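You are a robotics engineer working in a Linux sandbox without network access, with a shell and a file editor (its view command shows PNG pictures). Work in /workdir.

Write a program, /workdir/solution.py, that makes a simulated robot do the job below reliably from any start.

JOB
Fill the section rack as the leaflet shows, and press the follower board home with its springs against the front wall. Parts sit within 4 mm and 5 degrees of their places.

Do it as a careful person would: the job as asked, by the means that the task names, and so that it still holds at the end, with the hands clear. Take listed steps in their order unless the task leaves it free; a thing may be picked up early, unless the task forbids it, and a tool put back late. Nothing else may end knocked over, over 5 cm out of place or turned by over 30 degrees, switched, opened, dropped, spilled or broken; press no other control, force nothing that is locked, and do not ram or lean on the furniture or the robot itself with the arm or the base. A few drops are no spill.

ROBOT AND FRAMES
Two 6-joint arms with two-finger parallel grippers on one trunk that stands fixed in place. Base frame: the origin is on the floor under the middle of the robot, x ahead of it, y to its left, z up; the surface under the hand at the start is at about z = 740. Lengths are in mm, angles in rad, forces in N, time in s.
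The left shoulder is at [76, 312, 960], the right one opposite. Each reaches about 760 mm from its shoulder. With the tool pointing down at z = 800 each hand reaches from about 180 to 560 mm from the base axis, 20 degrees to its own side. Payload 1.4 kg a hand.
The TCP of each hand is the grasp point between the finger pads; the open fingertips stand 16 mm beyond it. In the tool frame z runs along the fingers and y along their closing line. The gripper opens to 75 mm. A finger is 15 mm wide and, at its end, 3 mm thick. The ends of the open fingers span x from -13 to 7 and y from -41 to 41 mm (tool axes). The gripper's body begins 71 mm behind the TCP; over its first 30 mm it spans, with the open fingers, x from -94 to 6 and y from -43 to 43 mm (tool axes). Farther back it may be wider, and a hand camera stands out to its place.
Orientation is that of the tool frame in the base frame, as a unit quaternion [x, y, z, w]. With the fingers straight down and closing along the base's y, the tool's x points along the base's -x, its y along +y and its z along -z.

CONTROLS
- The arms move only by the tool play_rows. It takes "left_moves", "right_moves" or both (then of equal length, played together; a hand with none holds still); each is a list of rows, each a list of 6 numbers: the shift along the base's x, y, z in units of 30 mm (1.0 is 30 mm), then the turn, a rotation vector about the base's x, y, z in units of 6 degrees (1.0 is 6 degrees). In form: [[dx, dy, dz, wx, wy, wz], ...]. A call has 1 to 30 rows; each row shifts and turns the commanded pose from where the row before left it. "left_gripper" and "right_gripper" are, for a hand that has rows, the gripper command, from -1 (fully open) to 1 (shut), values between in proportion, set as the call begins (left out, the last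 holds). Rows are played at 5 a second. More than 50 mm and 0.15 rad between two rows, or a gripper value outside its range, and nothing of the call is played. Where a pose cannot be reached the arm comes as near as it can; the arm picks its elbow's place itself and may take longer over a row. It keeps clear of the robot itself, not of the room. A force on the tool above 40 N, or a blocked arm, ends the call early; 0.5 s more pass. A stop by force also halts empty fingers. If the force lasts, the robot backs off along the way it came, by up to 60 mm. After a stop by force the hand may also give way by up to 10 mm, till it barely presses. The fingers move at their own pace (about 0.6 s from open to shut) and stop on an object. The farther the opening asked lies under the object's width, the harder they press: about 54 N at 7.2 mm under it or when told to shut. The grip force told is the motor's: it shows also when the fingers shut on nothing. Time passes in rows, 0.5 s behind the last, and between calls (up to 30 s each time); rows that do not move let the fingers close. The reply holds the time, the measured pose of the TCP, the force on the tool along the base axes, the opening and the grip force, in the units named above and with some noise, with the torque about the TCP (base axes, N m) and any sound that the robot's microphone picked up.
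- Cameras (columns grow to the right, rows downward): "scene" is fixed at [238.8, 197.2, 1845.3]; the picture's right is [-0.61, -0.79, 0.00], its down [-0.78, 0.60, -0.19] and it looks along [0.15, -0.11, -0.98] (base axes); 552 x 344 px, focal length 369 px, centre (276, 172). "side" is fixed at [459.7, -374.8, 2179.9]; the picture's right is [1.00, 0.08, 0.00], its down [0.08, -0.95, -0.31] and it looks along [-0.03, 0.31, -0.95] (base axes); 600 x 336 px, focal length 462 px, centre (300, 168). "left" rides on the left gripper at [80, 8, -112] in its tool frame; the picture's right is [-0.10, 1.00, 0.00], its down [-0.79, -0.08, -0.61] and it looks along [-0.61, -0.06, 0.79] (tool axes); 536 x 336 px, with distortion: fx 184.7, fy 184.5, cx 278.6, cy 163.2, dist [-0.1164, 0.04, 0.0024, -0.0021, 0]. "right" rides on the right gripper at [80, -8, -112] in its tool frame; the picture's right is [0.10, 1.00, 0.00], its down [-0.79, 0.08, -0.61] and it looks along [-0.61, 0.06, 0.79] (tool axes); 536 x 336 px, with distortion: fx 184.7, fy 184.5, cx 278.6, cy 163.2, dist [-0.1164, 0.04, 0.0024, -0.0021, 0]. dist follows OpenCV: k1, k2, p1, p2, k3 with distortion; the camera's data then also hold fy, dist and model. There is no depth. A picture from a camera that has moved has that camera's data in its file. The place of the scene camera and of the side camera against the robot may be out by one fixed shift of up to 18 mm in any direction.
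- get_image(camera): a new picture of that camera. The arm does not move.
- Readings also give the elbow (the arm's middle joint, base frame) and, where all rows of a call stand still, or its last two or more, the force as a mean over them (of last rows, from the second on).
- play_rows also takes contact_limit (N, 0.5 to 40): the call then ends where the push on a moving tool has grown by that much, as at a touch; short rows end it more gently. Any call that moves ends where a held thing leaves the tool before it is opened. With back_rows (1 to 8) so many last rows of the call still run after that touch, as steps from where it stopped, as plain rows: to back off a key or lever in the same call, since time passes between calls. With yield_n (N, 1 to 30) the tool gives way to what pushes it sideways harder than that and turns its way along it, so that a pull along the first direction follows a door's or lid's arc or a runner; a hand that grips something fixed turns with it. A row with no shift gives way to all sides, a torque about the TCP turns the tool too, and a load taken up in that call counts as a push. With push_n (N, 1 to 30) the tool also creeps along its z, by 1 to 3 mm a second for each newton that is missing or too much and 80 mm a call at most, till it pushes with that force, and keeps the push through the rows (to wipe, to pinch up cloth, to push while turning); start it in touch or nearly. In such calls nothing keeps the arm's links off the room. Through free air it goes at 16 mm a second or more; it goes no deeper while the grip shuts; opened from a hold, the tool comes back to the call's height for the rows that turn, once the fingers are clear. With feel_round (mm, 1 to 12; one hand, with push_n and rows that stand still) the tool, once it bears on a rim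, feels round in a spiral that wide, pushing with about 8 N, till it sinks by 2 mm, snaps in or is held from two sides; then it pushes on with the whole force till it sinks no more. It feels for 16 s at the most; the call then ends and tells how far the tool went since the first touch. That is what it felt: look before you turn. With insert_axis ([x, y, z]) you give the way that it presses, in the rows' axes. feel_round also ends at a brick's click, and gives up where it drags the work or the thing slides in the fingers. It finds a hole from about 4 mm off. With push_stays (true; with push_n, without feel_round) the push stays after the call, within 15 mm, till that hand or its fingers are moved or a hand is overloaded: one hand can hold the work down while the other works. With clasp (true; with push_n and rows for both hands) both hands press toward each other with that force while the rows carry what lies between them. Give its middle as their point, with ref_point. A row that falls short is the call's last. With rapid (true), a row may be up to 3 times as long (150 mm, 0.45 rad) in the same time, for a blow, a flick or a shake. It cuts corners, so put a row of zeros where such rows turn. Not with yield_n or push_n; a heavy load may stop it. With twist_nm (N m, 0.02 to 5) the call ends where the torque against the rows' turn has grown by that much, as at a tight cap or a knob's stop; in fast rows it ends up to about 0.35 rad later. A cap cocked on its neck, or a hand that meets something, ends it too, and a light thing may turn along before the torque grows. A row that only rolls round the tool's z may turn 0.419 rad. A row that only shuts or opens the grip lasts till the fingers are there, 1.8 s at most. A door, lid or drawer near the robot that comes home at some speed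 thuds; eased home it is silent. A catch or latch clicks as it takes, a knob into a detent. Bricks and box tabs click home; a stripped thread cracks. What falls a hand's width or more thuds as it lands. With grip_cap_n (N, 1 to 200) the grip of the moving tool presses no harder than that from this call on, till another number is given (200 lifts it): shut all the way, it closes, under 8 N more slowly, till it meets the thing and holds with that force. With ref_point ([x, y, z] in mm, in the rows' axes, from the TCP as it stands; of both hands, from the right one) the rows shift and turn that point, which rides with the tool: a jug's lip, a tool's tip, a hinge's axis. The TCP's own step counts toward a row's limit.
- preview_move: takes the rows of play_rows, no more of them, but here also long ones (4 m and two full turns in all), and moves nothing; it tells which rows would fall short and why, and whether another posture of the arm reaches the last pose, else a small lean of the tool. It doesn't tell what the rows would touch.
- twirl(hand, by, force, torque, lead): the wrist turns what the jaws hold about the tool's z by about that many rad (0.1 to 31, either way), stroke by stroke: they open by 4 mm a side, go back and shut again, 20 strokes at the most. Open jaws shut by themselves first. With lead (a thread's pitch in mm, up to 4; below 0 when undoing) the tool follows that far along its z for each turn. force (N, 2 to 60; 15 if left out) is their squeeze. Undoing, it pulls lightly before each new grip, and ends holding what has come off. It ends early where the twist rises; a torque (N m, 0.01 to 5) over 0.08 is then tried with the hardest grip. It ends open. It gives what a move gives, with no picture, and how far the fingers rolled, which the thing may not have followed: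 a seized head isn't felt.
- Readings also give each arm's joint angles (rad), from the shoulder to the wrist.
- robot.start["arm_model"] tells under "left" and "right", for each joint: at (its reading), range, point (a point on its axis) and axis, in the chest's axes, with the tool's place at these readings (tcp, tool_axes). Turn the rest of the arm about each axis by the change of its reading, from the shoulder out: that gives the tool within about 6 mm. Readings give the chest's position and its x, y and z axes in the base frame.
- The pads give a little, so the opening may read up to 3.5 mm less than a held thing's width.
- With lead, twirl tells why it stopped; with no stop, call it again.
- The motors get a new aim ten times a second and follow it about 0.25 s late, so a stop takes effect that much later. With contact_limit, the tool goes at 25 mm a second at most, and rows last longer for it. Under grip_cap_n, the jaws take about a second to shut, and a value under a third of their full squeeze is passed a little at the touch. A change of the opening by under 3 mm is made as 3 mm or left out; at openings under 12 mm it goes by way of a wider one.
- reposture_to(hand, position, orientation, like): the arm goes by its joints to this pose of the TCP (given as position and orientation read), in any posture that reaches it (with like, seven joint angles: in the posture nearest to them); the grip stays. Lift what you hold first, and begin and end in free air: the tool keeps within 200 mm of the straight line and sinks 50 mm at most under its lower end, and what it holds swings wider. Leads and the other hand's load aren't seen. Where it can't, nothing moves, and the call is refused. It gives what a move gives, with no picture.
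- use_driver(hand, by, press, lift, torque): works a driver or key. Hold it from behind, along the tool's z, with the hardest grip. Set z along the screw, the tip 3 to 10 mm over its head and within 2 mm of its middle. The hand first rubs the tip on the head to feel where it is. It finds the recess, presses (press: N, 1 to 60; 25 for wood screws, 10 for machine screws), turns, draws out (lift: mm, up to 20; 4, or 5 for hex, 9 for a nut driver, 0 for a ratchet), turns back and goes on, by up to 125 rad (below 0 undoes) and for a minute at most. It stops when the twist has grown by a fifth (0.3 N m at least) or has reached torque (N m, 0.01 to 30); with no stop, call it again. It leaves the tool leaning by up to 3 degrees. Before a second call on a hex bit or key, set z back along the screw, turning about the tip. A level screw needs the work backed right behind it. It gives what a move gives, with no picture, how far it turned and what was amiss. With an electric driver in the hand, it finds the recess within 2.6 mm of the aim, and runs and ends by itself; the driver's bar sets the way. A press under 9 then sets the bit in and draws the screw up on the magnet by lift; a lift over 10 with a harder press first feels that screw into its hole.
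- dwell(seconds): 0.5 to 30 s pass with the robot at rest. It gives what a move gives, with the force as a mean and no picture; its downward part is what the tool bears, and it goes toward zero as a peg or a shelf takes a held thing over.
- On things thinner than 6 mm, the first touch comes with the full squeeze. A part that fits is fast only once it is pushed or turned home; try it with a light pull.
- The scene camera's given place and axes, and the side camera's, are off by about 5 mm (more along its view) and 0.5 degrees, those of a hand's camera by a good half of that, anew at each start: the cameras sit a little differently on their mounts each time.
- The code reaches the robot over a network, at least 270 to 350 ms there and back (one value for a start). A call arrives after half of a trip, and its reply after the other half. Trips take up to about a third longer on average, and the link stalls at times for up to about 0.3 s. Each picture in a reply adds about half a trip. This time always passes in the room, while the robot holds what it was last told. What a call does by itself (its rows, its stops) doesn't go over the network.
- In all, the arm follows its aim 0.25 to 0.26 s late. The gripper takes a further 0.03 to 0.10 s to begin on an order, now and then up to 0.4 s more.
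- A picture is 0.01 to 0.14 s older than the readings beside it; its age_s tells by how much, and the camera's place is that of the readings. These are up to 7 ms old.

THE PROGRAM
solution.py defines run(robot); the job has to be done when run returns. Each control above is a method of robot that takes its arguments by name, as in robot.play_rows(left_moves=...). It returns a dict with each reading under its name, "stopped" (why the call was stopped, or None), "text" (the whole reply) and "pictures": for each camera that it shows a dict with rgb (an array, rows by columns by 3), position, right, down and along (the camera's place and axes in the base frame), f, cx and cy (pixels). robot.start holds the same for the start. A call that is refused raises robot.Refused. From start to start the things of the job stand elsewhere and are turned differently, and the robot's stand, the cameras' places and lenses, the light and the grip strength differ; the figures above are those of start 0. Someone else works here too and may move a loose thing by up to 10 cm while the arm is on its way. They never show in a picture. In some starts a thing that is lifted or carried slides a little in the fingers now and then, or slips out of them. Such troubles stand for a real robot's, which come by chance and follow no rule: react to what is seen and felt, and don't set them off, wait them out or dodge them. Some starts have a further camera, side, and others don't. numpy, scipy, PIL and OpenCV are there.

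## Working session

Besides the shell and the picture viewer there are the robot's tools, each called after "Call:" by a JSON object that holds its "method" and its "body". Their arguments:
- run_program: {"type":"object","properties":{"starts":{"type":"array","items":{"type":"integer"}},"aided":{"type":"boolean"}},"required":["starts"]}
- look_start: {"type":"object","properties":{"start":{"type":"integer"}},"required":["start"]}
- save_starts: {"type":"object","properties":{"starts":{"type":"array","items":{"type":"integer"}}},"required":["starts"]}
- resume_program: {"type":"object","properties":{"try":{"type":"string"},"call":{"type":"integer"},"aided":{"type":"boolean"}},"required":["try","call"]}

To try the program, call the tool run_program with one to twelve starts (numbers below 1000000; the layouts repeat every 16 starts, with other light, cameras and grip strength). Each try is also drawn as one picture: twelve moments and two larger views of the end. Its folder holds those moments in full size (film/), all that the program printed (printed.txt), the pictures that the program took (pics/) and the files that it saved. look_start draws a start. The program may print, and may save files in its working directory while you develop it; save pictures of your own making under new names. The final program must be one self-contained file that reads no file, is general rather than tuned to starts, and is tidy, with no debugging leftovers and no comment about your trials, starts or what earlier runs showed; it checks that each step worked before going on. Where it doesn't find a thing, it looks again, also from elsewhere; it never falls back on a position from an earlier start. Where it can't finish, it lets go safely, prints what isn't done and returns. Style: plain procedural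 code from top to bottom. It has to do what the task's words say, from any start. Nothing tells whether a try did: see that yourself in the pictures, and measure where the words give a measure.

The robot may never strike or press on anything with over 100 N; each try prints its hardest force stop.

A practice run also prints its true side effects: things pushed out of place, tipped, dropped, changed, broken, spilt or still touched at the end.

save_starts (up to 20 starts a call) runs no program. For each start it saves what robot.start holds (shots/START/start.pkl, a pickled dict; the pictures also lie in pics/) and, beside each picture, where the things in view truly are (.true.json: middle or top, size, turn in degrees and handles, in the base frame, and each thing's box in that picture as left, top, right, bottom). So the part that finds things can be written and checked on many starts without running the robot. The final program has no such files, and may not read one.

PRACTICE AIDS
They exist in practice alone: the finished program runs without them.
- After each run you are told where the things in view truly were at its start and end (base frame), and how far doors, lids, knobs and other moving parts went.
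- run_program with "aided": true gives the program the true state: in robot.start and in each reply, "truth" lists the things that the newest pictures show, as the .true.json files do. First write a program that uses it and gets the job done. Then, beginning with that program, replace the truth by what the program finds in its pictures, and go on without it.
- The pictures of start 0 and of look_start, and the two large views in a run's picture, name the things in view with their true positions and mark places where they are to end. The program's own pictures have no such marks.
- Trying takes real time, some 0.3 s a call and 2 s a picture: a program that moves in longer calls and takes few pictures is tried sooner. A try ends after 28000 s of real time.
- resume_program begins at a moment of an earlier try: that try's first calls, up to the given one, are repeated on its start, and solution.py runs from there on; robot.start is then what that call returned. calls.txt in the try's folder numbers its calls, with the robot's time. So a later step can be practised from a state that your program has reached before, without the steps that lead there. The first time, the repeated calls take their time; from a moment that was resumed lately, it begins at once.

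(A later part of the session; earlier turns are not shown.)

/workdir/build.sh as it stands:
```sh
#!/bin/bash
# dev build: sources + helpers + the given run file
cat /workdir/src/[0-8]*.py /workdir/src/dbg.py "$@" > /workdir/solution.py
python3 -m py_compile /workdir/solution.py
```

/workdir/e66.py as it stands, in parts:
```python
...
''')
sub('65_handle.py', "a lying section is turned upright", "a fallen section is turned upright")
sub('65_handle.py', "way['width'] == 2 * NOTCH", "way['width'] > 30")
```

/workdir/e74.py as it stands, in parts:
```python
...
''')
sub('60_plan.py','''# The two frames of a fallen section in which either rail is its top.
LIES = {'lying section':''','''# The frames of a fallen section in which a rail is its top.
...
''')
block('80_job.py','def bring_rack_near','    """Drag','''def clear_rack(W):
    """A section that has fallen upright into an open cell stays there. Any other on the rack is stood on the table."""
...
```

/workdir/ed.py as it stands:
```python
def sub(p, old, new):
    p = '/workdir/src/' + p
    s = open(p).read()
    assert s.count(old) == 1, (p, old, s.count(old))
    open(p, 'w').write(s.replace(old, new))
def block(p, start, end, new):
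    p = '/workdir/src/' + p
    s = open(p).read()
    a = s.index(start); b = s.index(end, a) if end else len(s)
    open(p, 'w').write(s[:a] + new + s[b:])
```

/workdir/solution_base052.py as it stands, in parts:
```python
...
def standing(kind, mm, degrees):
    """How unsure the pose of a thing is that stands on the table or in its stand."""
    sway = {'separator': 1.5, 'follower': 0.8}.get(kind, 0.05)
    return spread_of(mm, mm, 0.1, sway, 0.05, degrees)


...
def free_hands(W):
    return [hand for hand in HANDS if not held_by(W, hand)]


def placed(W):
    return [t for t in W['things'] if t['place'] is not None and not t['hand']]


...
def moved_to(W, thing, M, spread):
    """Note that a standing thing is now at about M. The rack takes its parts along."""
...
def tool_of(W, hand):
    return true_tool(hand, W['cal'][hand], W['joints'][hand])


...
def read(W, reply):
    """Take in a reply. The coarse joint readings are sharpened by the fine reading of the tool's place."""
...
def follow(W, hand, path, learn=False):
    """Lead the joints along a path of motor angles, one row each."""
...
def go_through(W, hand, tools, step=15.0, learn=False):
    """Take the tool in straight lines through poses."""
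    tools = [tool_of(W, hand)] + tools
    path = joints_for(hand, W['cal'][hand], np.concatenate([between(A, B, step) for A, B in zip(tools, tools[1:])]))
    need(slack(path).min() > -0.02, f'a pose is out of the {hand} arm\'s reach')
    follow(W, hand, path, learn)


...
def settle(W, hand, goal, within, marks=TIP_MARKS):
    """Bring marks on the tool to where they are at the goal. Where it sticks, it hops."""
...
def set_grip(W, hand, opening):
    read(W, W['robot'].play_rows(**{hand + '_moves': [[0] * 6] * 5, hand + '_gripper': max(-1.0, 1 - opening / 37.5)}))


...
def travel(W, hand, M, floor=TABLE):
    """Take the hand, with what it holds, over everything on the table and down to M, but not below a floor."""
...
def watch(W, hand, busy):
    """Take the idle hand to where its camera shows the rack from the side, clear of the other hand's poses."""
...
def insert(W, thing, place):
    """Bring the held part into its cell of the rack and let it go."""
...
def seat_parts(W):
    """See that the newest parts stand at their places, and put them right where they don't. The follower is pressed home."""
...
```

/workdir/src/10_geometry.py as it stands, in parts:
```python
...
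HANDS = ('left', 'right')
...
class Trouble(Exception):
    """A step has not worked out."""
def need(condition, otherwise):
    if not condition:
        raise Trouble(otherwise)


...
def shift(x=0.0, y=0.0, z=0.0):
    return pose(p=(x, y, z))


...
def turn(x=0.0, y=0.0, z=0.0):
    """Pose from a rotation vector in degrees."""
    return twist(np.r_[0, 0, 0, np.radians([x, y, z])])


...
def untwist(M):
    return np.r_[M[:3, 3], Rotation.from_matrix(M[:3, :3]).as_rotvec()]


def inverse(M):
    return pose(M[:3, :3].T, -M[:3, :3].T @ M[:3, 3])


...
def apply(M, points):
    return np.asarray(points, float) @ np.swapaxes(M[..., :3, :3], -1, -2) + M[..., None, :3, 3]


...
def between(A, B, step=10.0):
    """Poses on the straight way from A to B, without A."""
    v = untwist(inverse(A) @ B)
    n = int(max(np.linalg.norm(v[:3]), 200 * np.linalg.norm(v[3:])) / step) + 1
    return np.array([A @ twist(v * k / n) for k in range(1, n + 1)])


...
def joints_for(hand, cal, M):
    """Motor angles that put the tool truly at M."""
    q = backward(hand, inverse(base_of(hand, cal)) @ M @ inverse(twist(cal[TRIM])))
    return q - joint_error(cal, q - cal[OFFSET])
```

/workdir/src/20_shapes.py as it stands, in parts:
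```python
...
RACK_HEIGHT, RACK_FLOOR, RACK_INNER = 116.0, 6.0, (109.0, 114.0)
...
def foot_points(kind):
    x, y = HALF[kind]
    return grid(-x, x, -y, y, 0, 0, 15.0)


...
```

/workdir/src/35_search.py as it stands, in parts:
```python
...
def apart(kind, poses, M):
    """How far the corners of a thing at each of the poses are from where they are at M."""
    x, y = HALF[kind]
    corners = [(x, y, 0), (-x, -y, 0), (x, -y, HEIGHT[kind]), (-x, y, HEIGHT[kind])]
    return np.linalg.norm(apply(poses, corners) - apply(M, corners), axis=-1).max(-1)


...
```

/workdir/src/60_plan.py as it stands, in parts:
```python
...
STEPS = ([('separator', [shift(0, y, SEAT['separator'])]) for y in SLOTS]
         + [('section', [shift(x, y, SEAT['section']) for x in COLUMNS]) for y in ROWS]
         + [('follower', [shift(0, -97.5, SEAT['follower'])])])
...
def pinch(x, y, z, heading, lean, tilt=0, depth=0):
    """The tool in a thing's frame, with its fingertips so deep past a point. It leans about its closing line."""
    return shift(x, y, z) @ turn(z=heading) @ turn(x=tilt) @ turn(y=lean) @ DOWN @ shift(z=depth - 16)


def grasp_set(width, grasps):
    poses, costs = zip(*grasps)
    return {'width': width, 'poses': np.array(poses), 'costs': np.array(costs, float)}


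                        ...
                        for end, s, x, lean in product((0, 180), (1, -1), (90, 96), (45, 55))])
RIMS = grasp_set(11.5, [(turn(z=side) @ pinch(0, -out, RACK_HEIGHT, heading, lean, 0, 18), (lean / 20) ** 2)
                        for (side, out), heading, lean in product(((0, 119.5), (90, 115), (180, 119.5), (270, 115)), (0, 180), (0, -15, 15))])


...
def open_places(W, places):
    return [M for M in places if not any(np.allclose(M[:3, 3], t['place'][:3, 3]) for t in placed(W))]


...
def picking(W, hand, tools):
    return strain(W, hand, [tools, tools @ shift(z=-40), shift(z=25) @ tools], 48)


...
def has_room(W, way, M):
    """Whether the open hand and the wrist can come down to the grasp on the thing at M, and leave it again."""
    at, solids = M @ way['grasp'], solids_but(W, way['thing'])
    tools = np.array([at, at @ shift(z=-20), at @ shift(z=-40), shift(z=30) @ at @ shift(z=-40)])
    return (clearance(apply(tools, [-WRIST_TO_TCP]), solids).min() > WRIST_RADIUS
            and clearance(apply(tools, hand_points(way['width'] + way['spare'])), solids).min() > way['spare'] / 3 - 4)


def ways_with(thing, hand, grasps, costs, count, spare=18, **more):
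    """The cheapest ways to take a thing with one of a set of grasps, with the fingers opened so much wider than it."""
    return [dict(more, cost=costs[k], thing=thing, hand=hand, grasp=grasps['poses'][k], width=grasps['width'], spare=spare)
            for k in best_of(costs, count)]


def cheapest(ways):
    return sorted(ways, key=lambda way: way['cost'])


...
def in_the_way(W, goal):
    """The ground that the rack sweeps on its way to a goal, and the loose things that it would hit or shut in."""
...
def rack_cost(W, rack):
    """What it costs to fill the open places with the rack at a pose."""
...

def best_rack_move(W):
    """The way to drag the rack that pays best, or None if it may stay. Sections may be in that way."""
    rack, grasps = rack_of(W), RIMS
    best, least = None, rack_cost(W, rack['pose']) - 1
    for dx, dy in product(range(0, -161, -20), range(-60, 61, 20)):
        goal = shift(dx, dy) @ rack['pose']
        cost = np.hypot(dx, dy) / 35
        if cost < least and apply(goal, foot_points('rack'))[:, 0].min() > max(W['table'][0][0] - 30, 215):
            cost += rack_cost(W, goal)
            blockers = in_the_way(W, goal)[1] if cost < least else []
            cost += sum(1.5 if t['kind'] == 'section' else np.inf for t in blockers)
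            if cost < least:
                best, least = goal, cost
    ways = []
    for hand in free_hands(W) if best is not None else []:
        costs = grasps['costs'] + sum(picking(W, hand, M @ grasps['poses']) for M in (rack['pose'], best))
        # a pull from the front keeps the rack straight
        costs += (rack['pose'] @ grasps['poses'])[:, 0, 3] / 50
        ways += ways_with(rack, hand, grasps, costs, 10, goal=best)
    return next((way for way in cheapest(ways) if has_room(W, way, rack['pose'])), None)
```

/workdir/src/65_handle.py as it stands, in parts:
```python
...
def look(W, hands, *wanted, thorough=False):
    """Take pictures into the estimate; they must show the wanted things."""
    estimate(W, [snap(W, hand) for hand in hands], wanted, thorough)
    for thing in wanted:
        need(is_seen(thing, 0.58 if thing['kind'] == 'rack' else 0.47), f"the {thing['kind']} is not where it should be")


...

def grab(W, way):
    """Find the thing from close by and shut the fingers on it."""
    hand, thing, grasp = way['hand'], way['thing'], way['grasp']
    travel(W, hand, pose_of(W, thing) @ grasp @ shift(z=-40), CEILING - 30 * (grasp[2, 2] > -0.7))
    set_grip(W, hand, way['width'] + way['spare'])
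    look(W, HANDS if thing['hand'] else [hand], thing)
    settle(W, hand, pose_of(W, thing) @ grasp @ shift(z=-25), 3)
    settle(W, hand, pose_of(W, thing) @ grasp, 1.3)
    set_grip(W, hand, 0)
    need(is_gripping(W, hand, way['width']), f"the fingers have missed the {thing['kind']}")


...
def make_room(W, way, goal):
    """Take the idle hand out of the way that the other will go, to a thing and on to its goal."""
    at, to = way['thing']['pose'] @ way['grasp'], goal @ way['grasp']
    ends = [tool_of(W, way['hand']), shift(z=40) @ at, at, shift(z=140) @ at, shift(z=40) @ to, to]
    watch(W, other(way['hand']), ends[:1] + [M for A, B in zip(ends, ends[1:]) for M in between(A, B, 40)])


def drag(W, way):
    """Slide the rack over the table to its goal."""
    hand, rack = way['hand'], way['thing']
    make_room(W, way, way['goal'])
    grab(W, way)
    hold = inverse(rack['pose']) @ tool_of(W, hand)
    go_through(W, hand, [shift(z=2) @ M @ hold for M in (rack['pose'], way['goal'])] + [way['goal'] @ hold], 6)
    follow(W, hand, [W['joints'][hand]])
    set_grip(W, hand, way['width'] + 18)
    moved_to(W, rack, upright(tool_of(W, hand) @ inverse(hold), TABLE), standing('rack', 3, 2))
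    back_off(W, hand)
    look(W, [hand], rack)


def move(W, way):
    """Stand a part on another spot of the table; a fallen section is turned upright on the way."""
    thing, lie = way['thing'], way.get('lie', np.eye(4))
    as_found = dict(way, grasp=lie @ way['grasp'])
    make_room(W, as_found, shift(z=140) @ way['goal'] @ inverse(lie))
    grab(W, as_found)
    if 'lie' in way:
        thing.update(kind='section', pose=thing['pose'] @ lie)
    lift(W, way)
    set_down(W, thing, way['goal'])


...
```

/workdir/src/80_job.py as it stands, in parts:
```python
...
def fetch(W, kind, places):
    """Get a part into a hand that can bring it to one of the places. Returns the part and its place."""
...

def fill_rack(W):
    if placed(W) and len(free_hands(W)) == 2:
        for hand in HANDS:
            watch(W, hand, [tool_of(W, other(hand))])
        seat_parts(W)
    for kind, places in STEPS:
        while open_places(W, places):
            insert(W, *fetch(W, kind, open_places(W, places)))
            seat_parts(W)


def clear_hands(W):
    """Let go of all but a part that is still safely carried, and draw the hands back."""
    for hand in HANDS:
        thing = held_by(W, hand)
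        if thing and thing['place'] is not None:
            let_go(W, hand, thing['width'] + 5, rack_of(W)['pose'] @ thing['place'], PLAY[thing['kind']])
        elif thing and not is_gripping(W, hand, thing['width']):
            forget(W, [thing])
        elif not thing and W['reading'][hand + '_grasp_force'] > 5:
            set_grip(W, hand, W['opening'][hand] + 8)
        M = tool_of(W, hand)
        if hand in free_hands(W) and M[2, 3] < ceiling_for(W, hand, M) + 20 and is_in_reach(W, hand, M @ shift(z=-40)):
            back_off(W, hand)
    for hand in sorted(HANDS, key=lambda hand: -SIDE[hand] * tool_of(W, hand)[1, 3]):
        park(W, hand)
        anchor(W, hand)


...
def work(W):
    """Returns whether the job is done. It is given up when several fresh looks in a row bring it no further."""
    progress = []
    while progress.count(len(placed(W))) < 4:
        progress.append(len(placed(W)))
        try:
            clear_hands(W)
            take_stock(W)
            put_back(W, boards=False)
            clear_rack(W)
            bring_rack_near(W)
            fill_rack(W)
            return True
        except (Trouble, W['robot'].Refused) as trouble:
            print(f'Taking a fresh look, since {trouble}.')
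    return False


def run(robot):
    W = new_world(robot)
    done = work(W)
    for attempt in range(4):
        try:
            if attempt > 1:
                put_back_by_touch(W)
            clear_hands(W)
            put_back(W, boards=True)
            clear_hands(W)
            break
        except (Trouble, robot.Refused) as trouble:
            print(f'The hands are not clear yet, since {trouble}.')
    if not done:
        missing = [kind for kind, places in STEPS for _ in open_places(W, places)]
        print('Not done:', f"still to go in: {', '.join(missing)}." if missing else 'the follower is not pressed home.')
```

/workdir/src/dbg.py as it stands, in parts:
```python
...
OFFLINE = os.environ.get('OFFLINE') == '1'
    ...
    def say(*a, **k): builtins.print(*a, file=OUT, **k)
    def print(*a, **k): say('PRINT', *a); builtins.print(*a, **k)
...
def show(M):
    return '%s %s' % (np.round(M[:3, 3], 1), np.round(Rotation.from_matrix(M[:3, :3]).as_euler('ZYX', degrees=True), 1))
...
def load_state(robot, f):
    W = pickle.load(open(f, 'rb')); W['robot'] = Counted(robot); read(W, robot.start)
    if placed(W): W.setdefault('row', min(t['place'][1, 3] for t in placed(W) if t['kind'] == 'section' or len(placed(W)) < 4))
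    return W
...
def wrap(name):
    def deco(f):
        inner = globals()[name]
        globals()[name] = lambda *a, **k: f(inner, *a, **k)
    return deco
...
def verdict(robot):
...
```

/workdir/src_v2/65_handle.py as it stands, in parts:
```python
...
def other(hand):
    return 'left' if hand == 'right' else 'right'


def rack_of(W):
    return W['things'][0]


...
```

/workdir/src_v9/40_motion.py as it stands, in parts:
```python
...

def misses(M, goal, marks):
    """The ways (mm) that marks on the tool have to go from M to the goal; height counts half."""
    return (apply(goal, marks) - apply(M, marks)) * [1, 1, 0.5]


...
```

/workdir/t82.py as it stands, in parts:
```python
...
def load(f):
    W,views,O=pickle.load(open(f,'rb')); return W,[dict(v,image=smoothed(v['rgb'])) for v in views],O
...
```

View /workdir/runs/053_start180/film/07_1369s.png

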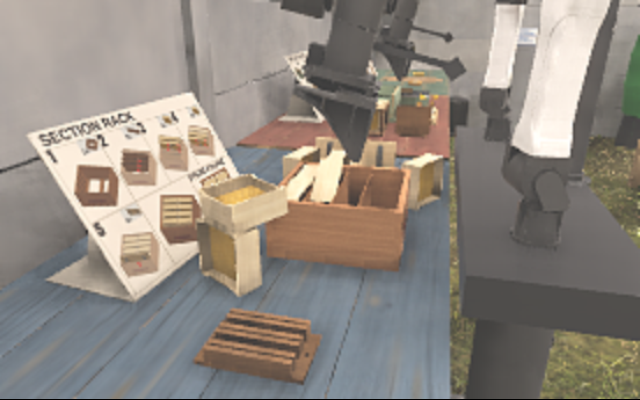

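```bash
cd /workdir; cp -r src src_v10; cat > e80.py <<'EOF'
from ed import sub, block
block('60_plan.py', 'def best_rack_move(W):', None, '') if False else None
s = open('src/60_plan.py').read()
i = s.index('def best_rack_move(W):')
s = s[:i] + '''def best_drag(W, goal, spare):
    """The cheapest way to take the rack by its rim and slide it to a goal."""
    rack, ways = rack_of(W), []
    for hand in free_hands(W):
        costs = RIMS['costs'] + sum(picking(W, hand, M @ RIMS['poses']) for M in (rack['pose'], goal))
        # held at the front, the rack keeps straight
        costs += (rack['pose'] @ RIMS['poses'])[:, 0, 3] / 50
        ways += ways_with(rack, hand, RIMS, costs, 10, spare, goal=goal)
    return next((way for way in cheapest(ways) if has_room(W, way, rack['pose'])), None)


def best_rack_move(W):
    """The way to drag the rack that pays best, or None if it may stay. Sections may be in that way."""
    rack = rack_of(W)['pose']
    best, least = None, rack_cost(W, rack) - 1
    for dx, dy in product(range(0, -161, -20), range(-60, 61, 20)):
        goal = shift(dx, dy) @ rack
        cost = np.hypot(dx, dy) / 35
        if cost < least and apply(goal, foot_points('rack'))[:, 0].min() > max(W['table'][0][0] - 30, 215):
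            cost += rack_cost(W, goal)
            blockers = in_the_way(W, goal)[1] if cost < least else []
            cost += sum(1.5 if t['kind'] == 'section' else np.inf for t in blockers)
            if cost < least:
                best, least = goal, cost
    return None if best is None else best_drag(W, best, 18)
'''
open('src/60_plan.py', 'w').write(s)
sub('65_handle.py', """    grab(W, way)
    hold = inverse(rack['pose']) @ tool_of(W, hand)
""", """    grab(W, way)
    rack.setdefault('home', rack['pose'])
    hold = inverse(rack['pose']) @ tool_of(W, hand)
""")
sub('65_handle.py', """    set_grip(W, hand, way['width'] + 18)
    moved_to(""", """    set_grip(W, hand, way['width'] + way['spare'])
    moved_to(""")
sub('80_job.py', """def fill_rack(W):
    if placed(W) and len(free_hands(W)) == 2:
        for hand in HANDS:
            watch(W, hand, [tool_of(W, other(hand))])
        seat_parts(W)
    for kind, places in STEPS:
        while open_places(W, places):
            insert(W, *fetch(W, kind, open_places(W, places)))
            seat_parts(W)
""", '''def check_parts(W):
    """Bring both cameras to the rack and see to its newest parts."""
    for hand in HANDS:
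        watch(W, hand, [tool_of(W, other(hand))])
    seat_parts(W)


def fill_rack(W):
    if placed(W) and len(free_hands(W)) == 2:
        check_parts(W)
    for kind, places in STEPS:
        while open_places(W, places):
            insert(W, *fetch(W, kind, open_places(W, places)))
            seat_parts(W)


def take_rack_back(W):
    """Slide the filled rack back to just short of where it stood. A fingertip has room between the follower's springs."""
    rack = rack_of(W)
    home = rack.get('home', rack['pose'])
    if apart('rack', rack['pose'], home) > 35:
        way = best_drag(W, between(rack['pose'], home, 15)[-2], 8)
        need(way, 'the rack cannot be taken by its rim')
        drag(W, way)
        check_parts(W)
        need(apart('rack', rack['pose'], home) < 45, 'the rack is not back at its place')
''')
sub('80_job.py', '''    """Returns whether the job is done. It is given up when several fresh looks in a row bring it no further."""
    progress = []
''', '''    """Returns None if the job is done, or else why not. It is given up when several fresh looks bring it no further."""
    progress, reason = [], None
''')
sub('80_job.py', """            fill_rack(W)
            return True
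        except (Trouble, W['robot'].Refused) as trouble:
            print(f'Taking a fresh look, since {trouble}.')
    return False
""", """            fill_rack(W)
            take_rack_back(W)
            return None
        except (Trouble, W['robot'].Refused) as trouble:
            reason = str(trouble)
            print(f'Taking a fresh look, since {reason}.')
    return reason
""")
sub('80_job.py', "    done = work(W)\n", "    reason = work(W)\n")
sub('80_job.py', """    if not done:
        missing = [kind for kind, places in STEPS for _ in open_places(W, places)]
        print('Not done:', f"still to go in: {', '.join(missing)}." if missing else 'the follower is not pressed home.')
""", """    if reason is not None:
        left_out = [kind for kind, places in STEPS for _ in open_places(W, places)]
        print(f"Not done, since {reason}. Still to go in: {', '.join(left_out) or 'nothing'}.")
""")
EOF
python3 e80.py && ./build.sh && echo ok; cat ed.py; ls ex | tail; grep -h "rack 0 at" runs/05[0-3]*/out.txt runs/04*/out.txt | awk '{print $5,$6,$7,$8}' | head -0; for f in runs/053*/out.txt; do echo $f $(grep -m1 "^stock" $f | cut -c1-40) $(grep "rack 0 at" $f | sed 's/.*->//' | cut -c1-22); done
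```

```text
ok
def sub(p, old, new):
    p = '/workdir/src/' + p
    s = open(p).read()
    assert s.count(old) == 1, (p, old, s.count(old))
    open(p, 'w').write(s.replace(old, new))
def block(p, start, end, new):
    p = '/workdir/src/' + p
    s = open(p).read()
    a = s.index(start); b = s.index(end, a) if end else len(s)
    open(p, 'w').write(s[:a] + new + s[b:])
e8.py
e9.py
r1.py
r2.py
r3.py
r4.py
r5.py
r6.py
r7.py
r8.py
runs/053_start176/out.txt stock 18 views rac(503,25,3) sec(400,277 [403. 25.] 3 t 322.1
runs/053_start177/out.txt stock 18 views rac(491,80,-89) sec(401,3 [370. 61.] -89 t 571 [378. 116.] -92 t 105
runs/053_start178/out.txt stock 18 views rac(485,34,-99) sec(445,- [385. 34.] -99 t 148
runs/053_start179/out.txt stock 18 views rac(451,-8,-81) sec(432,2 [371. 12.] -81 t 145
runs/053_start180/out.txt stock 18 views rac(445,128,-89) sec(450, [385. 128.] -89 t 147
runs/053_start182/out.txt stock 18 views rac(409,149,-86) sec(434,
runs/053_start183/out.txt stock 18 views rac(455,52,-93) sec(439,2 [415. 52.] -93 t 149 [401. 52.] -94 t 187
runs/053_start184/out.txt stock 18 views rac(404,-12,169) sec(432, [364. -52.] 169 t 143
runs/053_start185/out.txt stock 18 views rac(513,79,-96) sec(413,3 [373. 119.] -96 t 154
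```

```bash
cd /workdir; cp src_v10/60_plan.py src/60_plan.py; cat > e81.py <<'EOF'
from ed import sub, block
sub('60_plan.py', """RIMS = grasp_set(11.5, [(turn(z=side) @ pinch(0, -out, RACK_HEIGHT, heading, lean, 0, 18), (lean / 20) ** 2)
                        for (side, out), heading, lean in product(((0, 119.5), (90, 115), (180, 119.5), (270, 115)), (0, 180), (0, -15, 15))])
""", """# The middles of the rack's rims, each with its y toward the inside.
RIM_FRAMES = [turn(z=side) @ shift(0, -out, RACK_HEIGHT) for side, out in ((0, 119.5), (90, 115), (180, 119.5), (270, 115))]
RIMS = grasp_set(11.5, [(rim @ pinch(0, 0, 0, heading, lean, 0, 18), (lean / 20) ** 2)
                        for rim, heading, lean in product(RIM_FRAMES, (0, 180), (0, -15, 15))])
PUSHES = grasp_set(75.0, [(pinch(0, -14, 0, heading, lean, 0, 17), (lean / 20) ** 2)
                          for heading, lean in product((90, -90), (0, -10, 10))])
""")
open('src/60_plan.py', 'a').write('''

def best_push(W, home):
    """The way to push the rack square to one of its nearer walls until it is just short of its home, or None if it is near."""
    rack, ways = rack_of(W), []
    rims = [rim for rim in RIM_FRAMES if (rack['pose'] @ rim)[0, 1] > -0.5]
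    distance, rim = max((((home - rack['pose'])[:, 3] @ (rack['pose'] @ rim)[:, 1], rim) for rim in rims), key=lambda pair: pair[0])
    if distance < 25:
        return None
    goal, grasps = rack['pose'] @ shift(*rim[:3, 1] * (distance - 8)), dict(PUSHES, poses=rim @ PUSHES['poses'])
    for hand in HANDS:
        costs = grasps['costs'] + sum(picking(W, hand, M @ grasps['poses']) for M in (rack['pose'], goal))
        ways += ways_with(rack, hand, grasps, costs, 1, goal=goal, clear=shift(*rim[:3, 1] * -10))
    need(ways, 'no hand can push the rack back')
    return cheapest(ways)[0]
''')
sub('65_handle.py', """    set_grip(W, hand, way['width'] + way['spare'])
    moved_to(""", """    set_grip(W, hand, way['width'] + 18)
    moved_to(""")
sub('65_handle.py', '''def move(W, way):
''', '''def push(W, way):
    """Push the rack over the table to its goal, with the open fingers against the outside of a wall."""
    hand, rack, clear = way['hand'], way['thing'], way['clear'] @ way['grasp']
    make_room(W, way, way['goal'])
    travel(W, hand, shift(z=40) @ rack['pose'] @ clear)
    set_grip(W, hand, way['width'])
    look(W, HANDS, rack)
    settle(W, hand, rack['pose'] @ clear, 3)
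    go_through(W, hand, [way['goal'] @ way['grasp'], way['goal'] @ clear, shift(z=40) @ way['goal'] @ clear], 6)
    moved_to(W, rack, way['goal'], standing('rack', 4, 2))
    look(W, HANDS, rack)


def move(W, way):
''')
block('80_job.py', 'def take_rack_back(W):', 'def clear_hands(W):', '''def take_rack_back(W):
    """Push the filled rack back to where it stood, and see that its parts still sit."""
    rack = rack_of(W)
    for _ in range(5):
        way = best_push(W, rack.get('home', rack['pose']))
        if way is None:
            return
        push(W, way)
        check_parts(W)
    raise Trouble('the rack does not go back to its place')


''')
EOF
python3 e81.py && ./build.sh && echo ok; cat ex/r8.py; for s in 176 178 184 185 179 183; do echo $s; grep -E "STATE" runs/053_start$s/out.txt | tail -2; tail -2 runs/053_start$s/calls.txt; done
```

```text
ok

def run(robot):
    W = load_state(robot, '/workdir/runs/043_start131/s6.pkl')
    kind, places = STEPS[3]
    way = best_way_in(W, loose(W, kind), places)
    way['grasp'] = way['grasp'] @ shift(z=DEEPER)
    try:
        make_room(W, way, rack_of(W)['pose'] @ arrival(rack_of(W)['pose'], way['hand'], kind, way['goal']))
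        grab(W, way); say(W['reading']['right_grasp_force'], W['reading']['right_wrist_force'])
        lift(W, way); say(W['reading']['right_grasp_force'], W['reading']['right_wrist_force'])
        insert(W, way['thing'], way['goal'])
    except Trouble as t:
        say(t, W['reading']['text'][:1500])
DEEPER = 10
176
STATE s20 t 1806.4 calls 747
STATE s21 t 1830.9 calls 753
759 1839.3 s get_image
760 1839.8 s get_image
178
STATE s22 t 1908.7 calls 773
STATE s23 t 1927.0 calls 778
784 1935.4 s get_image
785 1935.9 s get_image
184
STATE s20 t 1564.9 calls 678
STATE s21 t 1584.4 calls 684
690 1592.5 s get_image
691 1593.0 s get_image
185
STATE s19 t 1505.3 calls 621
STATE s20 t 1523.3 calls 627
633 1531.7 s get_image
634 1532.2 s get_image
179
STATE s22 t 1744.3 calls 719
STATE s23 t 1762.1 calls 724
730 1770.1 s get_image
731 1770.5 s get_image
183
STATE s20 t 1631.4 calls 674
STATE s21 t 1650.5 calls 680
686 1658.5 s get_image
687 1659.0 s get_image
```

```bash
cd /workdir; cat > ex/r9.py <<'EOF'

def run(robot):
    W = load_state(robot, '/workdir/runs/053_start185/s20.pkl')
    rack_of(W)['home'] = rack_of(pickle.load(open('/workdir/runs/053_start185/s2.pkl', 'rb')))['pose']
    try:
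        take_rack_back(W)
        clear_hands(W)
    except Trouble as t:
        say(t, W['reading']['text'][:1500])
    verdict(robot)
EOF
cat >> src/dbg.py <<'EOF'
if not OFFLINE:
    @wrap('push')
    def _(f, W, way):
        t = way['thing']
        say('-- push', t['pose'][:2, 3].round(), way['hand'], 'cost %.1f' % way['cost'], 'G', show(way['grasp']), '->', way['goal'][:2, 3].round(), 'home', show(t['home']), 't', W['reading']['t'])
        f(W, way)
EOF
./build.sh ex/r9.py; sed -n 615,630p runs/053_start185/calls.txt
```

```text
615 1494.2 s get_image
616 1497.0 s play_rows
617 1499.0 s play_rows
618 1501.9 s play_rows
619 1505.3 s play_rows
620 1505.7 s get_image
621 1506.1 s get_image
622 1508.9 s play_rows
623 1511.6 s play_rows
624 1512.7 s reposture_to
625 1519.7 s play_rows
626 1522.3 s play_rows
627 1523.3 s reposture_to
628 1526.0 s play_rows
629 1527.0 s reposture_to
630 1529.7 s play_rows
```

Call:
{"method": "resume_program", "body": {"try": "053_start185", "call": 627, "aided": true}}

```text
start 185: the program ran to its end; ended at 1558 s after 14 calls; force stops 0; side effects: none; picture: runs/054_start185/film.png
truly, at the start (base frame, mm): section rack middle [506.0, 78.0, 798.0], turned -96.0 degrees; separator middle [475.0, 489.0, 792.0], turned 0.0 degrees; separator middle [475.0, 456.0, 792.0], turned 0.0 degrees; separator middle [475.0, 421.0, 792.0], turned 0.0 degrees; comb section middle [556.0, 321.0, 794.0], turned -88.0 degrees; comb section middle [561.0, -131.0, 794.0], turned -85.0 degrees; comb section middle [480.0, 304.0, 794.0], turned -93.0 degrees; comb section middle [480.0, -126.0, 794.0], turned -90.0 degrees; comb section middle [404.0, 326.0, 794.0], turned -93.0 degrees; comb section middle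 [398.0, -145.0, 794.0], turned -94.0 degrees; comb section middle [291.0, 330.0, 794.0], turned -118.0 degrees; comb section middle [283.0, -72.0, 794.0], turned -108.0 degrees; sprung follower board middle [475.0, -254.0, 802.0], turned -180.0 degrees
truly, at the end (base frame, mm): section rack middle [456.0, 104.0, 798.0], turned -95.0 degrees; separator middle [468.0, 103.0, 800.0], turned -95.0 degrees; separator middle [416.0, 107.0, 800.0], turned -95.0 degrees; separator middle [519.0, 100.0, 800.0], turned -95.0 degrees; comb section middle [447.0, 160.0, 800.0], turned -95.0 degrees; comb section middle [395.0, 164.0, 800.0], turned -95.0 degrees; comb section middle [541.0, 43.0, 800.0], turned -95.0 degrees; comb section middle [438.0, 51.0, 800.0], turned -95.0 degrees; comb section middle [550.0, 152.0, 800.0], turned 85.0 degrees; comb section middle [386.0, 55.0, 800.0], turned -95.0 degrees; comb section middle [499.0, 156.0, 800.0], turned -95.0 degrees; comb section middle [490.0, 47.0, 800.0], turned -95.0 degrees; sprung follower board middle [355.0, 113.0, 801.0], turned -95.0 degrees; leaflet middle [787.0, 19.0, 873.0], turned -92.0 degrees
```

```bash
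cd /workdir; cat runs/054_start185/out.txt | cut -c1-400
```

```text
-- push [379. 110.] left cost 0.0 G [   0.  -133.5  115. ] [ -90.    0. -180.] -> [507.  95.] home [512.6  79.  740. ] [-96.  -0.  -0.] t 1523.3
    1 push      81 [379.  110.4 740.4] [-96.9  -0.   -0.1] T [ 0.  0. 58.] tilt 0 foot 0 R 372 109 -97
TROUBLE the rack is not where it should be in run>take_rack_back>push>look
    2 push      31 [516.2 101.6 740.2] [-95.5  -0.   -0.1] T [-0.  0. 58.] tilt 0 foot 0 R 456 104 -95
the rack is not where it should be t: 1551.9
left_position: [358.5, 118.8, 897.3]
left_orientation: [0.08, 0.996, 0.017, -0.034]
left_wrist_force: [-0.1, -0.1, -0.8]
left_wrist_torque: [-0.02, -0.01, -0.01]
left_gripper_width: 74.4
left_grasp_force: 0.1
left_joint angles: [0.504, 0.564, 0.0, 1.443, 1.21, 1.573, 0.346]
left_elbow: [201.1, 221.9, 1183.1]
right_position: [245.9, -66.8, 1048.0]
right_orientation: [-0.452, 0.804, 0.184, 0.34]
right_wrist_force: [0.2, -0.6, -0.5]
right_wrist_torque: [-0.03, 0.04, 0.02]
right_gripper_width: 75.2
right_grasp_force: 0.1
right_joint angles: [0.855, -0.424, 0.0, 2.046, 0.733, 1.461, -0.124]
right_elbow: [2.1, -367.0, 1201.2]
left joints allow a turn about the tool's z of: [2.443, -1.745]
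chest position: [-0.1, -0.1, 960.1]
chest axes: [[1.0, 0.0, 0.0], [0.0, 1.0, 0.0], [0.0, 0.0, 1.0]]
VERDICT [2.2 0.  0. ] [2, 1, 1, 2, 2, 2, 2, 1, 1, 0, 1, 1]
```

View /workdir/runs/054_start185/film.png

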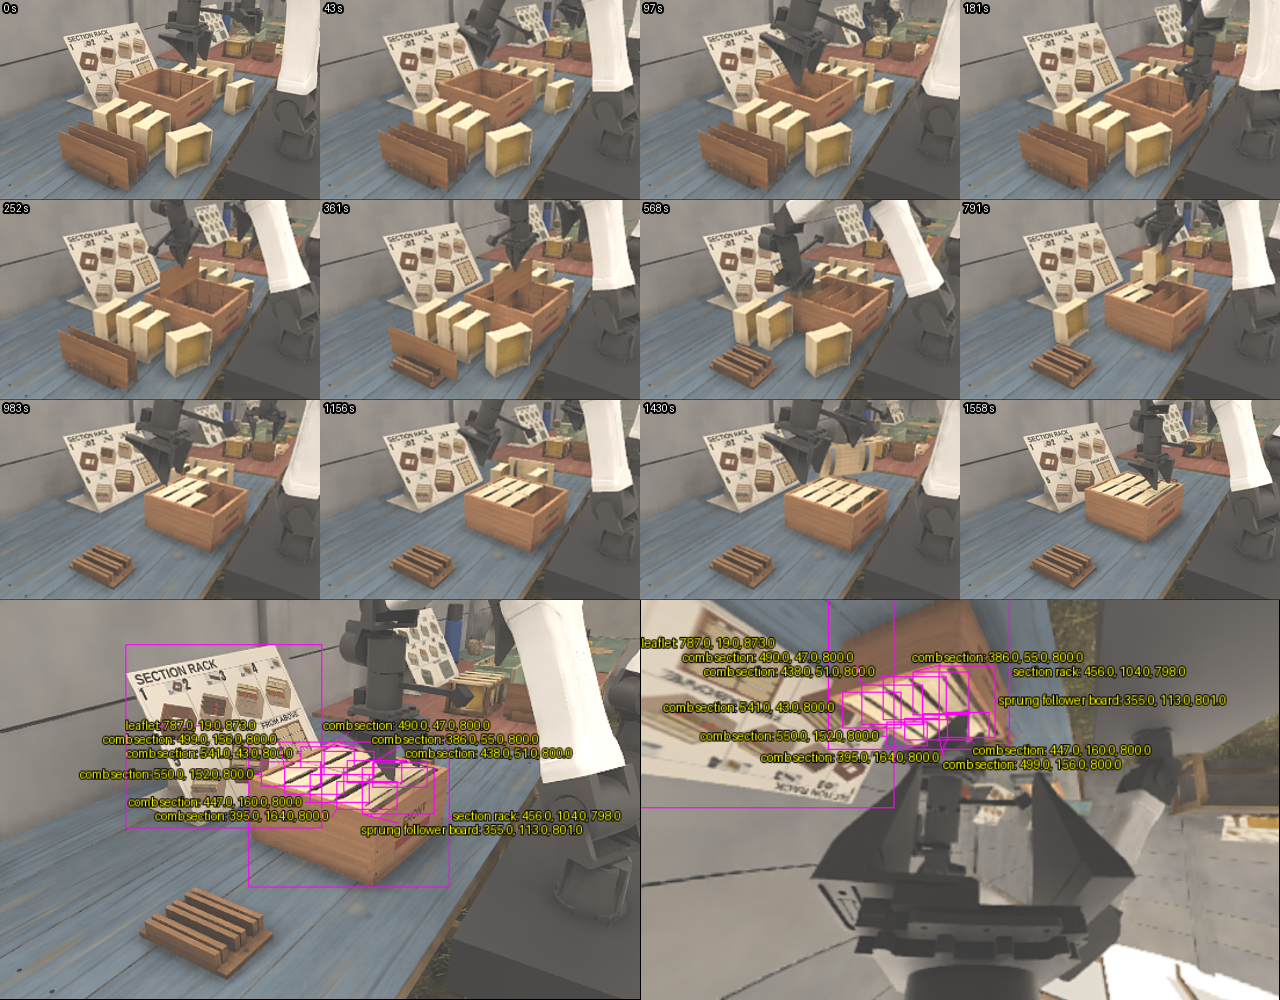

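```bash
cd /workdir; cat > ex/r9.py <<'EOF'

def traced(W, hand, tools, step=15.0, learn=False):
    tools = [tool_of(W, hand)] + tools
    poses = np.concatenate([between(A, B, step) for A, B in zip(tools, tools[1:])])
    for k in range(0, len(poses), 3):
        follow(W, hand, joints_for(hand, W['cal'][hand], poses[k:k + 3]))
        goal = poses[k:k + 3][-1]
        W['robot'].get_image(camera=other(hand))
        r = [x for x in W['robot'].truth if x['name'] == 'section rack']
        say('  goal', goal[:3, 3].round(), 'off', (tool_of(W, hand) - goal)[:3, 3].round(1), np.degrees(untwist(tool_of(W, hand) @ inverse(goal))[3:]).round(1), 'F', W['reading'][hand + '_wrist_force'], r and r[0]['centre'], r and r[0]['yaw'])
def run(robot):
    W = load_state(robot, '/workdir/runs/053_start185/s20.pkl')
    rack = rack_of(W)
    rack['home'] = rack_of(pickle.load(open('/workdir/runs/053_start185/s2.pkl', 'rb')))['pose']
    way = best_push(W, rack['home'])
    hand, clear = way['hand'], way['clear'] @ way['grasp']
    make_room(W, way, way['goal'])
    travel(W, hand, shift(z=40) @ rack['pose'] @ clear)
    set_grip(W, hand, way['width'])
    look(W, HANDS, rack)
    settle(W, hand, rack['pose'] @ clear, 3)
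    traced(W, hand, [way['goal'] @ way['grasp']], 6)
EOF
./build.sh ex/r9.py
```

```text
(no output)
```

Call:
{"method": "resume_program", "body": {"try": "053_start185", "call": 627, "aided": true}}

```text
start 185: the program ran to its end; ended at 1565 s after 23 calls; force stops 0; side effects: sr rack is still touched; picture: runs/055_start185/film.png
truly, at the start (base frame, mm): section rack middle [506.0, 78.0, 798.0], turned -96.0 degrees; separator middle [475.0, 489.0, 792.0], turned 0.0 degrees; separator middle [475.0, 456.0, 792.0], turned 0.0 degrees; separator middle [475.0, 421.0, 792.0], turned 0.0 degrees; comb section middle [556.0, 321.0, 794.0], turned -88.0 degrees; comb section middle [561.0, -131.0, 794.0], turned -85.0 degrees; comb section middle [480.0, 304.0, 794.0], turned -93.0 degrees; comb section middle [480.0, -126.0, 794.0], turned -90.0 degrees; comb section middle [404.0, 326.0, 794.0], turned -93.0 degrees; comb section middle [398.0, -145.0, 794.0], turned -94.0 degrees; comb section middle [291.0, 330.0, 794.0], turned -118.0 degrees; comb section middle [283.0, -72.0, 794.0], turned -108.0 degrees; sprung follower board middle [475.0, -254.0, 802.0], turned -180.0 degrees
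truly, at the end (base frame, mm): section rack middle [444.0, 103.0, 798.0], turned -97.0 degrees; separator middle [455.0, 101.0, 800.0], turned -97.0 degrees; separator middle [403.0, 107.0, 800.0], turned -97.0 degrees; separator middle [506.0, 97.0, 800.0], turned -97.0 degrees; comb section middle [435.0, 159.0, 800.0], turned -96.0 degrees; comb section middle [383.0, 164.0, 800.0], turned -97.0 degrees; comb section middle [526.0, 39.0, 800.0], turned -97.0 degrees; comb section middle [422.0, 51.0, 800.0], turned -97.0 degrees; comb section middle [538.0, 147.0, 800.0], turned 83.0 degrees; comb section middle [371.0, 57.0, 800.0], turned -97.0 degrees; comb section middle [488.0, 153.0, 800.0], turned -97.0 degrees; comb section middle [475.0, 45.0, 800.0], turned -97.0 degrees; sprung follower board middle [342.0, 115.0, 801.0], turned -97.0 degrees
```

```bash
cd /workdir; cat runs/055_start185/out.txt | cut -c1-400; ls runs/055_start185/pics
```

```text
    1 run       82 [379.  110.3 740.4] [-96.9  -0.   -0.1] T [ 0.  0. 58.] tilt 0 foot 0 R 372 109 -97
  goal [253. 125. 856.] off [-14.9   2.3   1.1] [ 0.8  3.1 -0.4] F [-2.7, 0.9, 0.6] [372.0, 109.0, 798.0] -97.0
  goal [271. 123. 856.] off [-27.7   5.9   3.4] [ 1.3  6.1 -0.5] F [-5.0, 0.2, -0.2] [374.0, 109.0, 798.0] -97.0
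  goal [288. 121. 856.] off [-35.9   9.2   6. ] [ 1.9  7.8 -1.1] F [-6.7, -0.5, 1.6] [380.0, 110.0, 798.0] -97.0
  goal [305. 119. 856.] off [-42.   11.4   8.3] [ 2.4  9.3 -1.3] F [-7.4, 0.1, 2.1] [388.0, 110.0, 798.0] -97.0
  goal [322. 117. 856.] off [-43.6  12.4  11.1] [ 2.7 10.1 -1.2] F [-6.2, 0.1, 3.7] [400.0, 110.0, 798.0] -96.0
  goal [340. 115. 856.] off [-49.3  13.2  12.4] [ 2.8 10.8 -0.7] F [-6.2, 1.6, 3.4] [410.0, 109.0, 798.0] -96.0
  goal [357. 113. 855.] off [-43.8  11.7  12.1] [ 2.3 10.2 -0.5] F [-7.7, 1.9, 3.6] [433.0, 105.0, 798.0] -96.0
  goal [374. 111. 855.] off [-49.4  11.9  13.1] [ 2.7 11.2 -0.4] F [-8.4, 2.8, 4.4] [444.0, 103.0, 798.0] -97.0
692_left.json
692_left.png
693_right.json
693_right.png
696_right.json
696_right.png
698_right.json
698_right.png
700_right.json
700_right.png
702_right.json
702_right.png
704_right.json
704_right.png
706_right.json
706_right.png
708_right.json
708_right.png
710_right.json
710_right.png
```

```bash
cd /workdir; cat > e82.py <<'EOF'
from ed import sub, block
sub('40_motion.py', '''def misses(M, goal, marks):
''', '''def shove(W, hand, goal):
    """Take the tool to a goal against a load, giving the soft joints as much lead as they have trailed, and relax there."""
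    lag = np.zeros(6)
    for q in joints_for(hand, W['cal'][hand], between(tool_of(W, hand), goal, 8)):
        follow(W, hand, [q + lag])
        lag = np.clip(lag + 0.7 * (q - W['joints'][hand]), -0.3, 0.3)
    follow(W, hand, [W['joints'][hand]])


def misses(M, goal, marks):
''')
block('65_handle.py', 'def push(W, way):', 'def move(W, way):', '''def push(W, way):
    """Push the rack over the table to its goal, with the open fingers against the outside of a wall."""
    hand, rack, clear = way['hand'], way['thing'], way['grasp'] @ way['clear']
    make_room(W, way, way['goal'])
    travel(W, hand, shift(z=40) @ rack['pose'] @ clear)
    set_grip(W, hand, way['width'])
    look(W, HANDS, rack)
    settle(W, hand, rack['pose'] @ clear, 3)
    shove(W, hand, way['goal'] @ way['grasp'])
    gone = (tool_of(W, hand) - rack['pose'] @ way['grasp'])[:2, 3]
    moved_to(W, rack, shift(*gone) @ rack['pose'], standing('rack', 5, 3))
    go_through(W, hand, [rack['pose'] @ clear, shift(z=40) @ rack['pose'] @ clear], 6)
    look(W, HANDS, rack)


''')
sub('65_handle.py', "way['grasp'] @ way['clear']", "way['clear'] @ way['grasp']")
EOF
python3 e82.py; cat > ex/r9.py <<'EOF'

@wrap('shove')
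def _(f, W, hand, goal):
    inner = globals()['follow']
    def traced(W, hand, path, learn=False):
        inner(W, hand, path, learn)
        M = tool_of(W, hand)
        say('   tool', M[:3, 3].round(1), np.degrees(untwist(M @ inverse(goal))[3:]).round(1), 'F', W['reading'][hand + '_wrist_force'], 'lag', np.degrees(path[0] - W['joints'][hand]).round(1))
    globals()['follow'] = traced
    say('   goal', goal[:3, 3].round(1))
    try: f(W, hand, goal)
    finally: globals()['follow'] = inner
def run(robot):
    W = load_state(robot, '/workdir/runs/%s/%s.pkl' % (TRY, STATE))
    rack_of(W)['home'] = rack_of(pickle.load(open('/workdir/runs/%s/s2.pkl' % TRY, 'rb')))['pose']
    try:
        take_rack_back(W)
        clear_hands(W)
    except Trouble as t:
        say(t, W['reading']['text'][:1500])
    verdict(robot)
TRY, STATE = '053_start185', 's20'
EOF
./build.sh ex/r9.py && echo built
```

```text
built
```

Call:
{"method": "resume_program", "body": {"try": "053_start185", "call": 627, "aided": true}}

```text
start 185: the program ran to its end; ended at 1641 s after 54 calls; force stops 0; side effects: none; picture: runs/056_start185/film.png
truly, at the start (base frame, mm): section rack middle [506.0, 78.0, 798.0], turned -96.0 degrees; separator middle [475.0, 489.0, 792.0], turned 0.0 degrees; separator middle [475.0, 456.0, 792.0], turned 0.0 degrees; separator middle [475.0, 421.0, 792.0], turned 0.0 degrees; comb section middle [556.0, 321.0, 794.0], turned -88.0 degrees; comb section middle [561.0, -131.0, 794.0], turned -85.0 degrees; comb section middle [480.0, 304.0, 794.0], turned -93.0 degrees; comb section middle [480.0, -126.0, 794.0], turned -90.0 degrees; comb section middle [404.0, 326.0, 794.0], turned -93.0 degrees; comb section middle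 [398.0, -145.0, 794.0], turned -94.0 degrees; comb section middle [291.0, 330.0, 794.0], turned -118.0 degrees; comb section middle [283.0, -72.0, 794.0], turned -108.0 degrees; sprung follower board middle [475.0, -254.0, 802.0], turned -180.0 degrees
truly, at the end (base frame, mm): section rack middle [511.0, 99.0, 798.0], turned -96.0 degrees; separator middle [522.0, 98.0, 800.0], turned -96.0 degrees; separator middle [471.0, 103.0, 800.0], turned -96.0 degrees; separator middle [574.0, 94.0, 800.0], turned -96.0 degrees; comb section middle [502.0, 156.0, 800.0], turned -96.0 degrees; comb section middle [450.0, 160.0, 800.0], turned -95.0 degrees; comb section middle [594.0, 36.0, 800.0], turned -96.0 degrees; comb section middle [491.0, 47.0, 800.0], turned -96.0 degrees; comb section middle [605.0, 145.0, 800.0], turned 84.0 degrees; comb section middle [439.0, 52.0, 800.0], turned -96.0 degrees; comb section middle [554.0, 150.0, 800.0], turned -96.0 degrees; comb section middle [543.0, 41.0, 800.0], turned -96.0 degrees; sprung follower board middle [409.0, 109.0, 801.0], turned -96.0 degrees
```

```bash
cd /workdir; d=$(ls -d runs/* | tail -1); echo $d; cat $d/out.txt | cut -c1-300
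```

```text
runs/056_start185
-- push [379. 110.] left cost 0.0 G [   0.  -133.5  115. ] [ -90.    0. -180.] -> [507.  95.] home [512.6  79.  740. ] [-96.  -0.  -0.] t 1523.3
    1 push      82 [379.  110.5 740.4] [-96.9  -0.   -0.1] T [ 0.  0. 58.] tilt 0 foot 0 R 372 109 -97
   goal [374.2 111.1 855.4]
   tool [238.1 126.2 857.3] [ 0.2  1.4 -0.1] F [-0.9, -1.1, 0.5] lag [-0.3 -0.1 -0.1 -1.2  0.5 -0. ]
   tool [238.9 126.3 857.7] [0.4 2.7 0. ] F [-3.7, -0.3, -0.4] lag [-0.8  0.  -0.5 -3.   1.6 -0.4]
   tool [244.2 127.3 859. ] [ 0.5  3.4 -0.2] F [-6.2, 0.4, 1.2] lag [-1.   0.3 -0.9 -5.2  2.7 -0.3]
   tool [250.9 127.8 860.1] [ 0.6  3.5 -0.3] F [-8.3, 0.1, 3.2] lag [-1.1  0.7 -1.4 -7.6  3.7 -0.1]
   tool [273.1 125.2 860.8] [0.5 1.3 0.1] F [-5.2, -0.7, 4.8] lag [-0.6  0.4 -0.2 -8.9  3.4  0.2]
   tool [273.5 124.9 860.8] [0.5 1.5 0.2] F [-9.1, 0.1, 6.0] lag [ -0.9   1.3  -0.9 -10.3   3.7  -0.2]
   tool [279.5 124.  861.1] [0.7 2.3 0.1] F [-9.8, 0.2, 10.2] lag [ -1.    1.6  -0.8 -12.6   4.2  -0.2]
   tool [297.6 120.9 860.7] [0.5 0.4 0.4] F [-6.9, 0.3, 12.6] lag [ -0.8   1.5   0.1 -13.4   3.7  -0.3]
   tool [298.  120.7 860.8] [0.5 0.9 0.4] F [-12.0, 1.6, 11.6] lag [ -1.2   2.5  -0.6 -14.5   3.8  -0.9]
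   tool [316.5 119.6 860.2] [ 0.4 -0.1  0.7] F [-8.6, 0.8, 15.6] lag [ -0.7   2.    0.8 -15.4   3.3  -0.9]
   tool [316.7 119.3 860.3] [0.5 0.3 0.6] F [-9.6, 2.5, 17.5] lag [ -0.9   2.9   0.2 -16.1   3.1  -1.5]
   tool [317.6 119.1 860.5] [0.6 2.2 0.5] F [-10.4, 1.6, 19.0] lag [ -1.    3.1   0.1 -18.4   3.8  -1.9]
   tool [318.  119.1 860.6] [0.8 3.8 0.5] F [-13.3, 2.4, 18.4] lag [ -1.2   3.5  -0.4 -20.9   4.9  -2.4]
   tool [338.1 118.5 860. ] [ 0.7  1.6 -0.7] F [-9.4, -0.3, 20.9] lag [ -1.    3.4   0.4 -19.7   4.7  -1.3]
   tool [338.4 118.4 860.2] [ 0.8  2.5 -0.7] F [-13.5, 1.6, 20.6] lag [ -1.3   4.1  -0.4 -20.    5.1  -1. ]
   tool [339.4 118.5 860.2] [ 1.2  4.8 -0.7] F [-12.8, 1.4, 21.2] lag [ -1.4   3.8  -0.2 -22.    6.3  -0.5]
   tool [343.3 118.4 860.4] [ 1.4  5.6 -0.8] F [-13.7, -0.5, 20.1] lag [ -1.6   3.8  -0.2 -22.7   7.4  -0.1]
   tool [383.8 115.4 859.2] [ 0.7 -1.4  0.4] F [-7.5, -0.8, 19.5] lag [ -0.9   3.5   1.3 -17.6   5.6  -0. ]
   tool [381.3 116.2 860.6] [ 0.7 -0.9  0.2] F [0.6, -2.2, 2.0] lag [ 0.   0.3 -0.2 -0.5  0.2  0.2]
    2 push      79 [517.8 100.8 740.4] [-96.1  -0.   -0.1] T [ 0.  0. 58.] tilt 0 foot 0 R 511 99 -96
    3 seat_part 79/85/87/85 c [ -0.4 -98.9  60.8] z 6.7..7.1 rot [-2.5 -0.  -0.1] T [  -0.3 -102.6   61. ] tilt 0 foot 7 R 511 99 -96
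    4 press     72/79 c [ -0.4 -98.5  60.8] z 6.6..7.1 rot [-2.1  0.  -0. ] T [  -0.3 -102.6   61. ] tilt 0 foot 7 R 511 99 -96
    5 seat_part 74/80/74/84 c [ -0.5 -98.5  59.4] z 5.2..5.6 rot [-2.1  0.   0.1] T [   0.7 -102.5   61. ] tilt 0 foot 7 R 511 99 -96
STATE s1 t 1622.4 calls 46
VERDICT [1.8 0.  1. ] [2, 0, 0, 1, 1, 1, 1, 1, 1, 1, 1, 1]
```

```bash
cd /workdir; cat > e83.py <<'EOF'
from ed import sub, block
sub('40_motion.py', "        lag = np.clip(lag + 0.7 * (q - W['joints'][hand]), -0.3, 0.3)\n", "        lag = np.clip(0.8 * lag + 0.8 * (q - W['joints'][hand]), -0.3, 0.3)\n")
sub('40_motion.py', "giving the soft joints as much lead as they have trailed, and relax there", "giving the soft joints more lead as they trail, and relax there")
sub('60_plan.py', "pinch(0, -14, 0, heading, lean, 0, 17)", "pinch(0, -14, 0, heading, lean, 0, 15)")
sub('60_plan.py', "(distance - 8)", "distance")
EOF
python3 e83.py; ./build.sh ex/r9.py && echo built
```

```text
built
```

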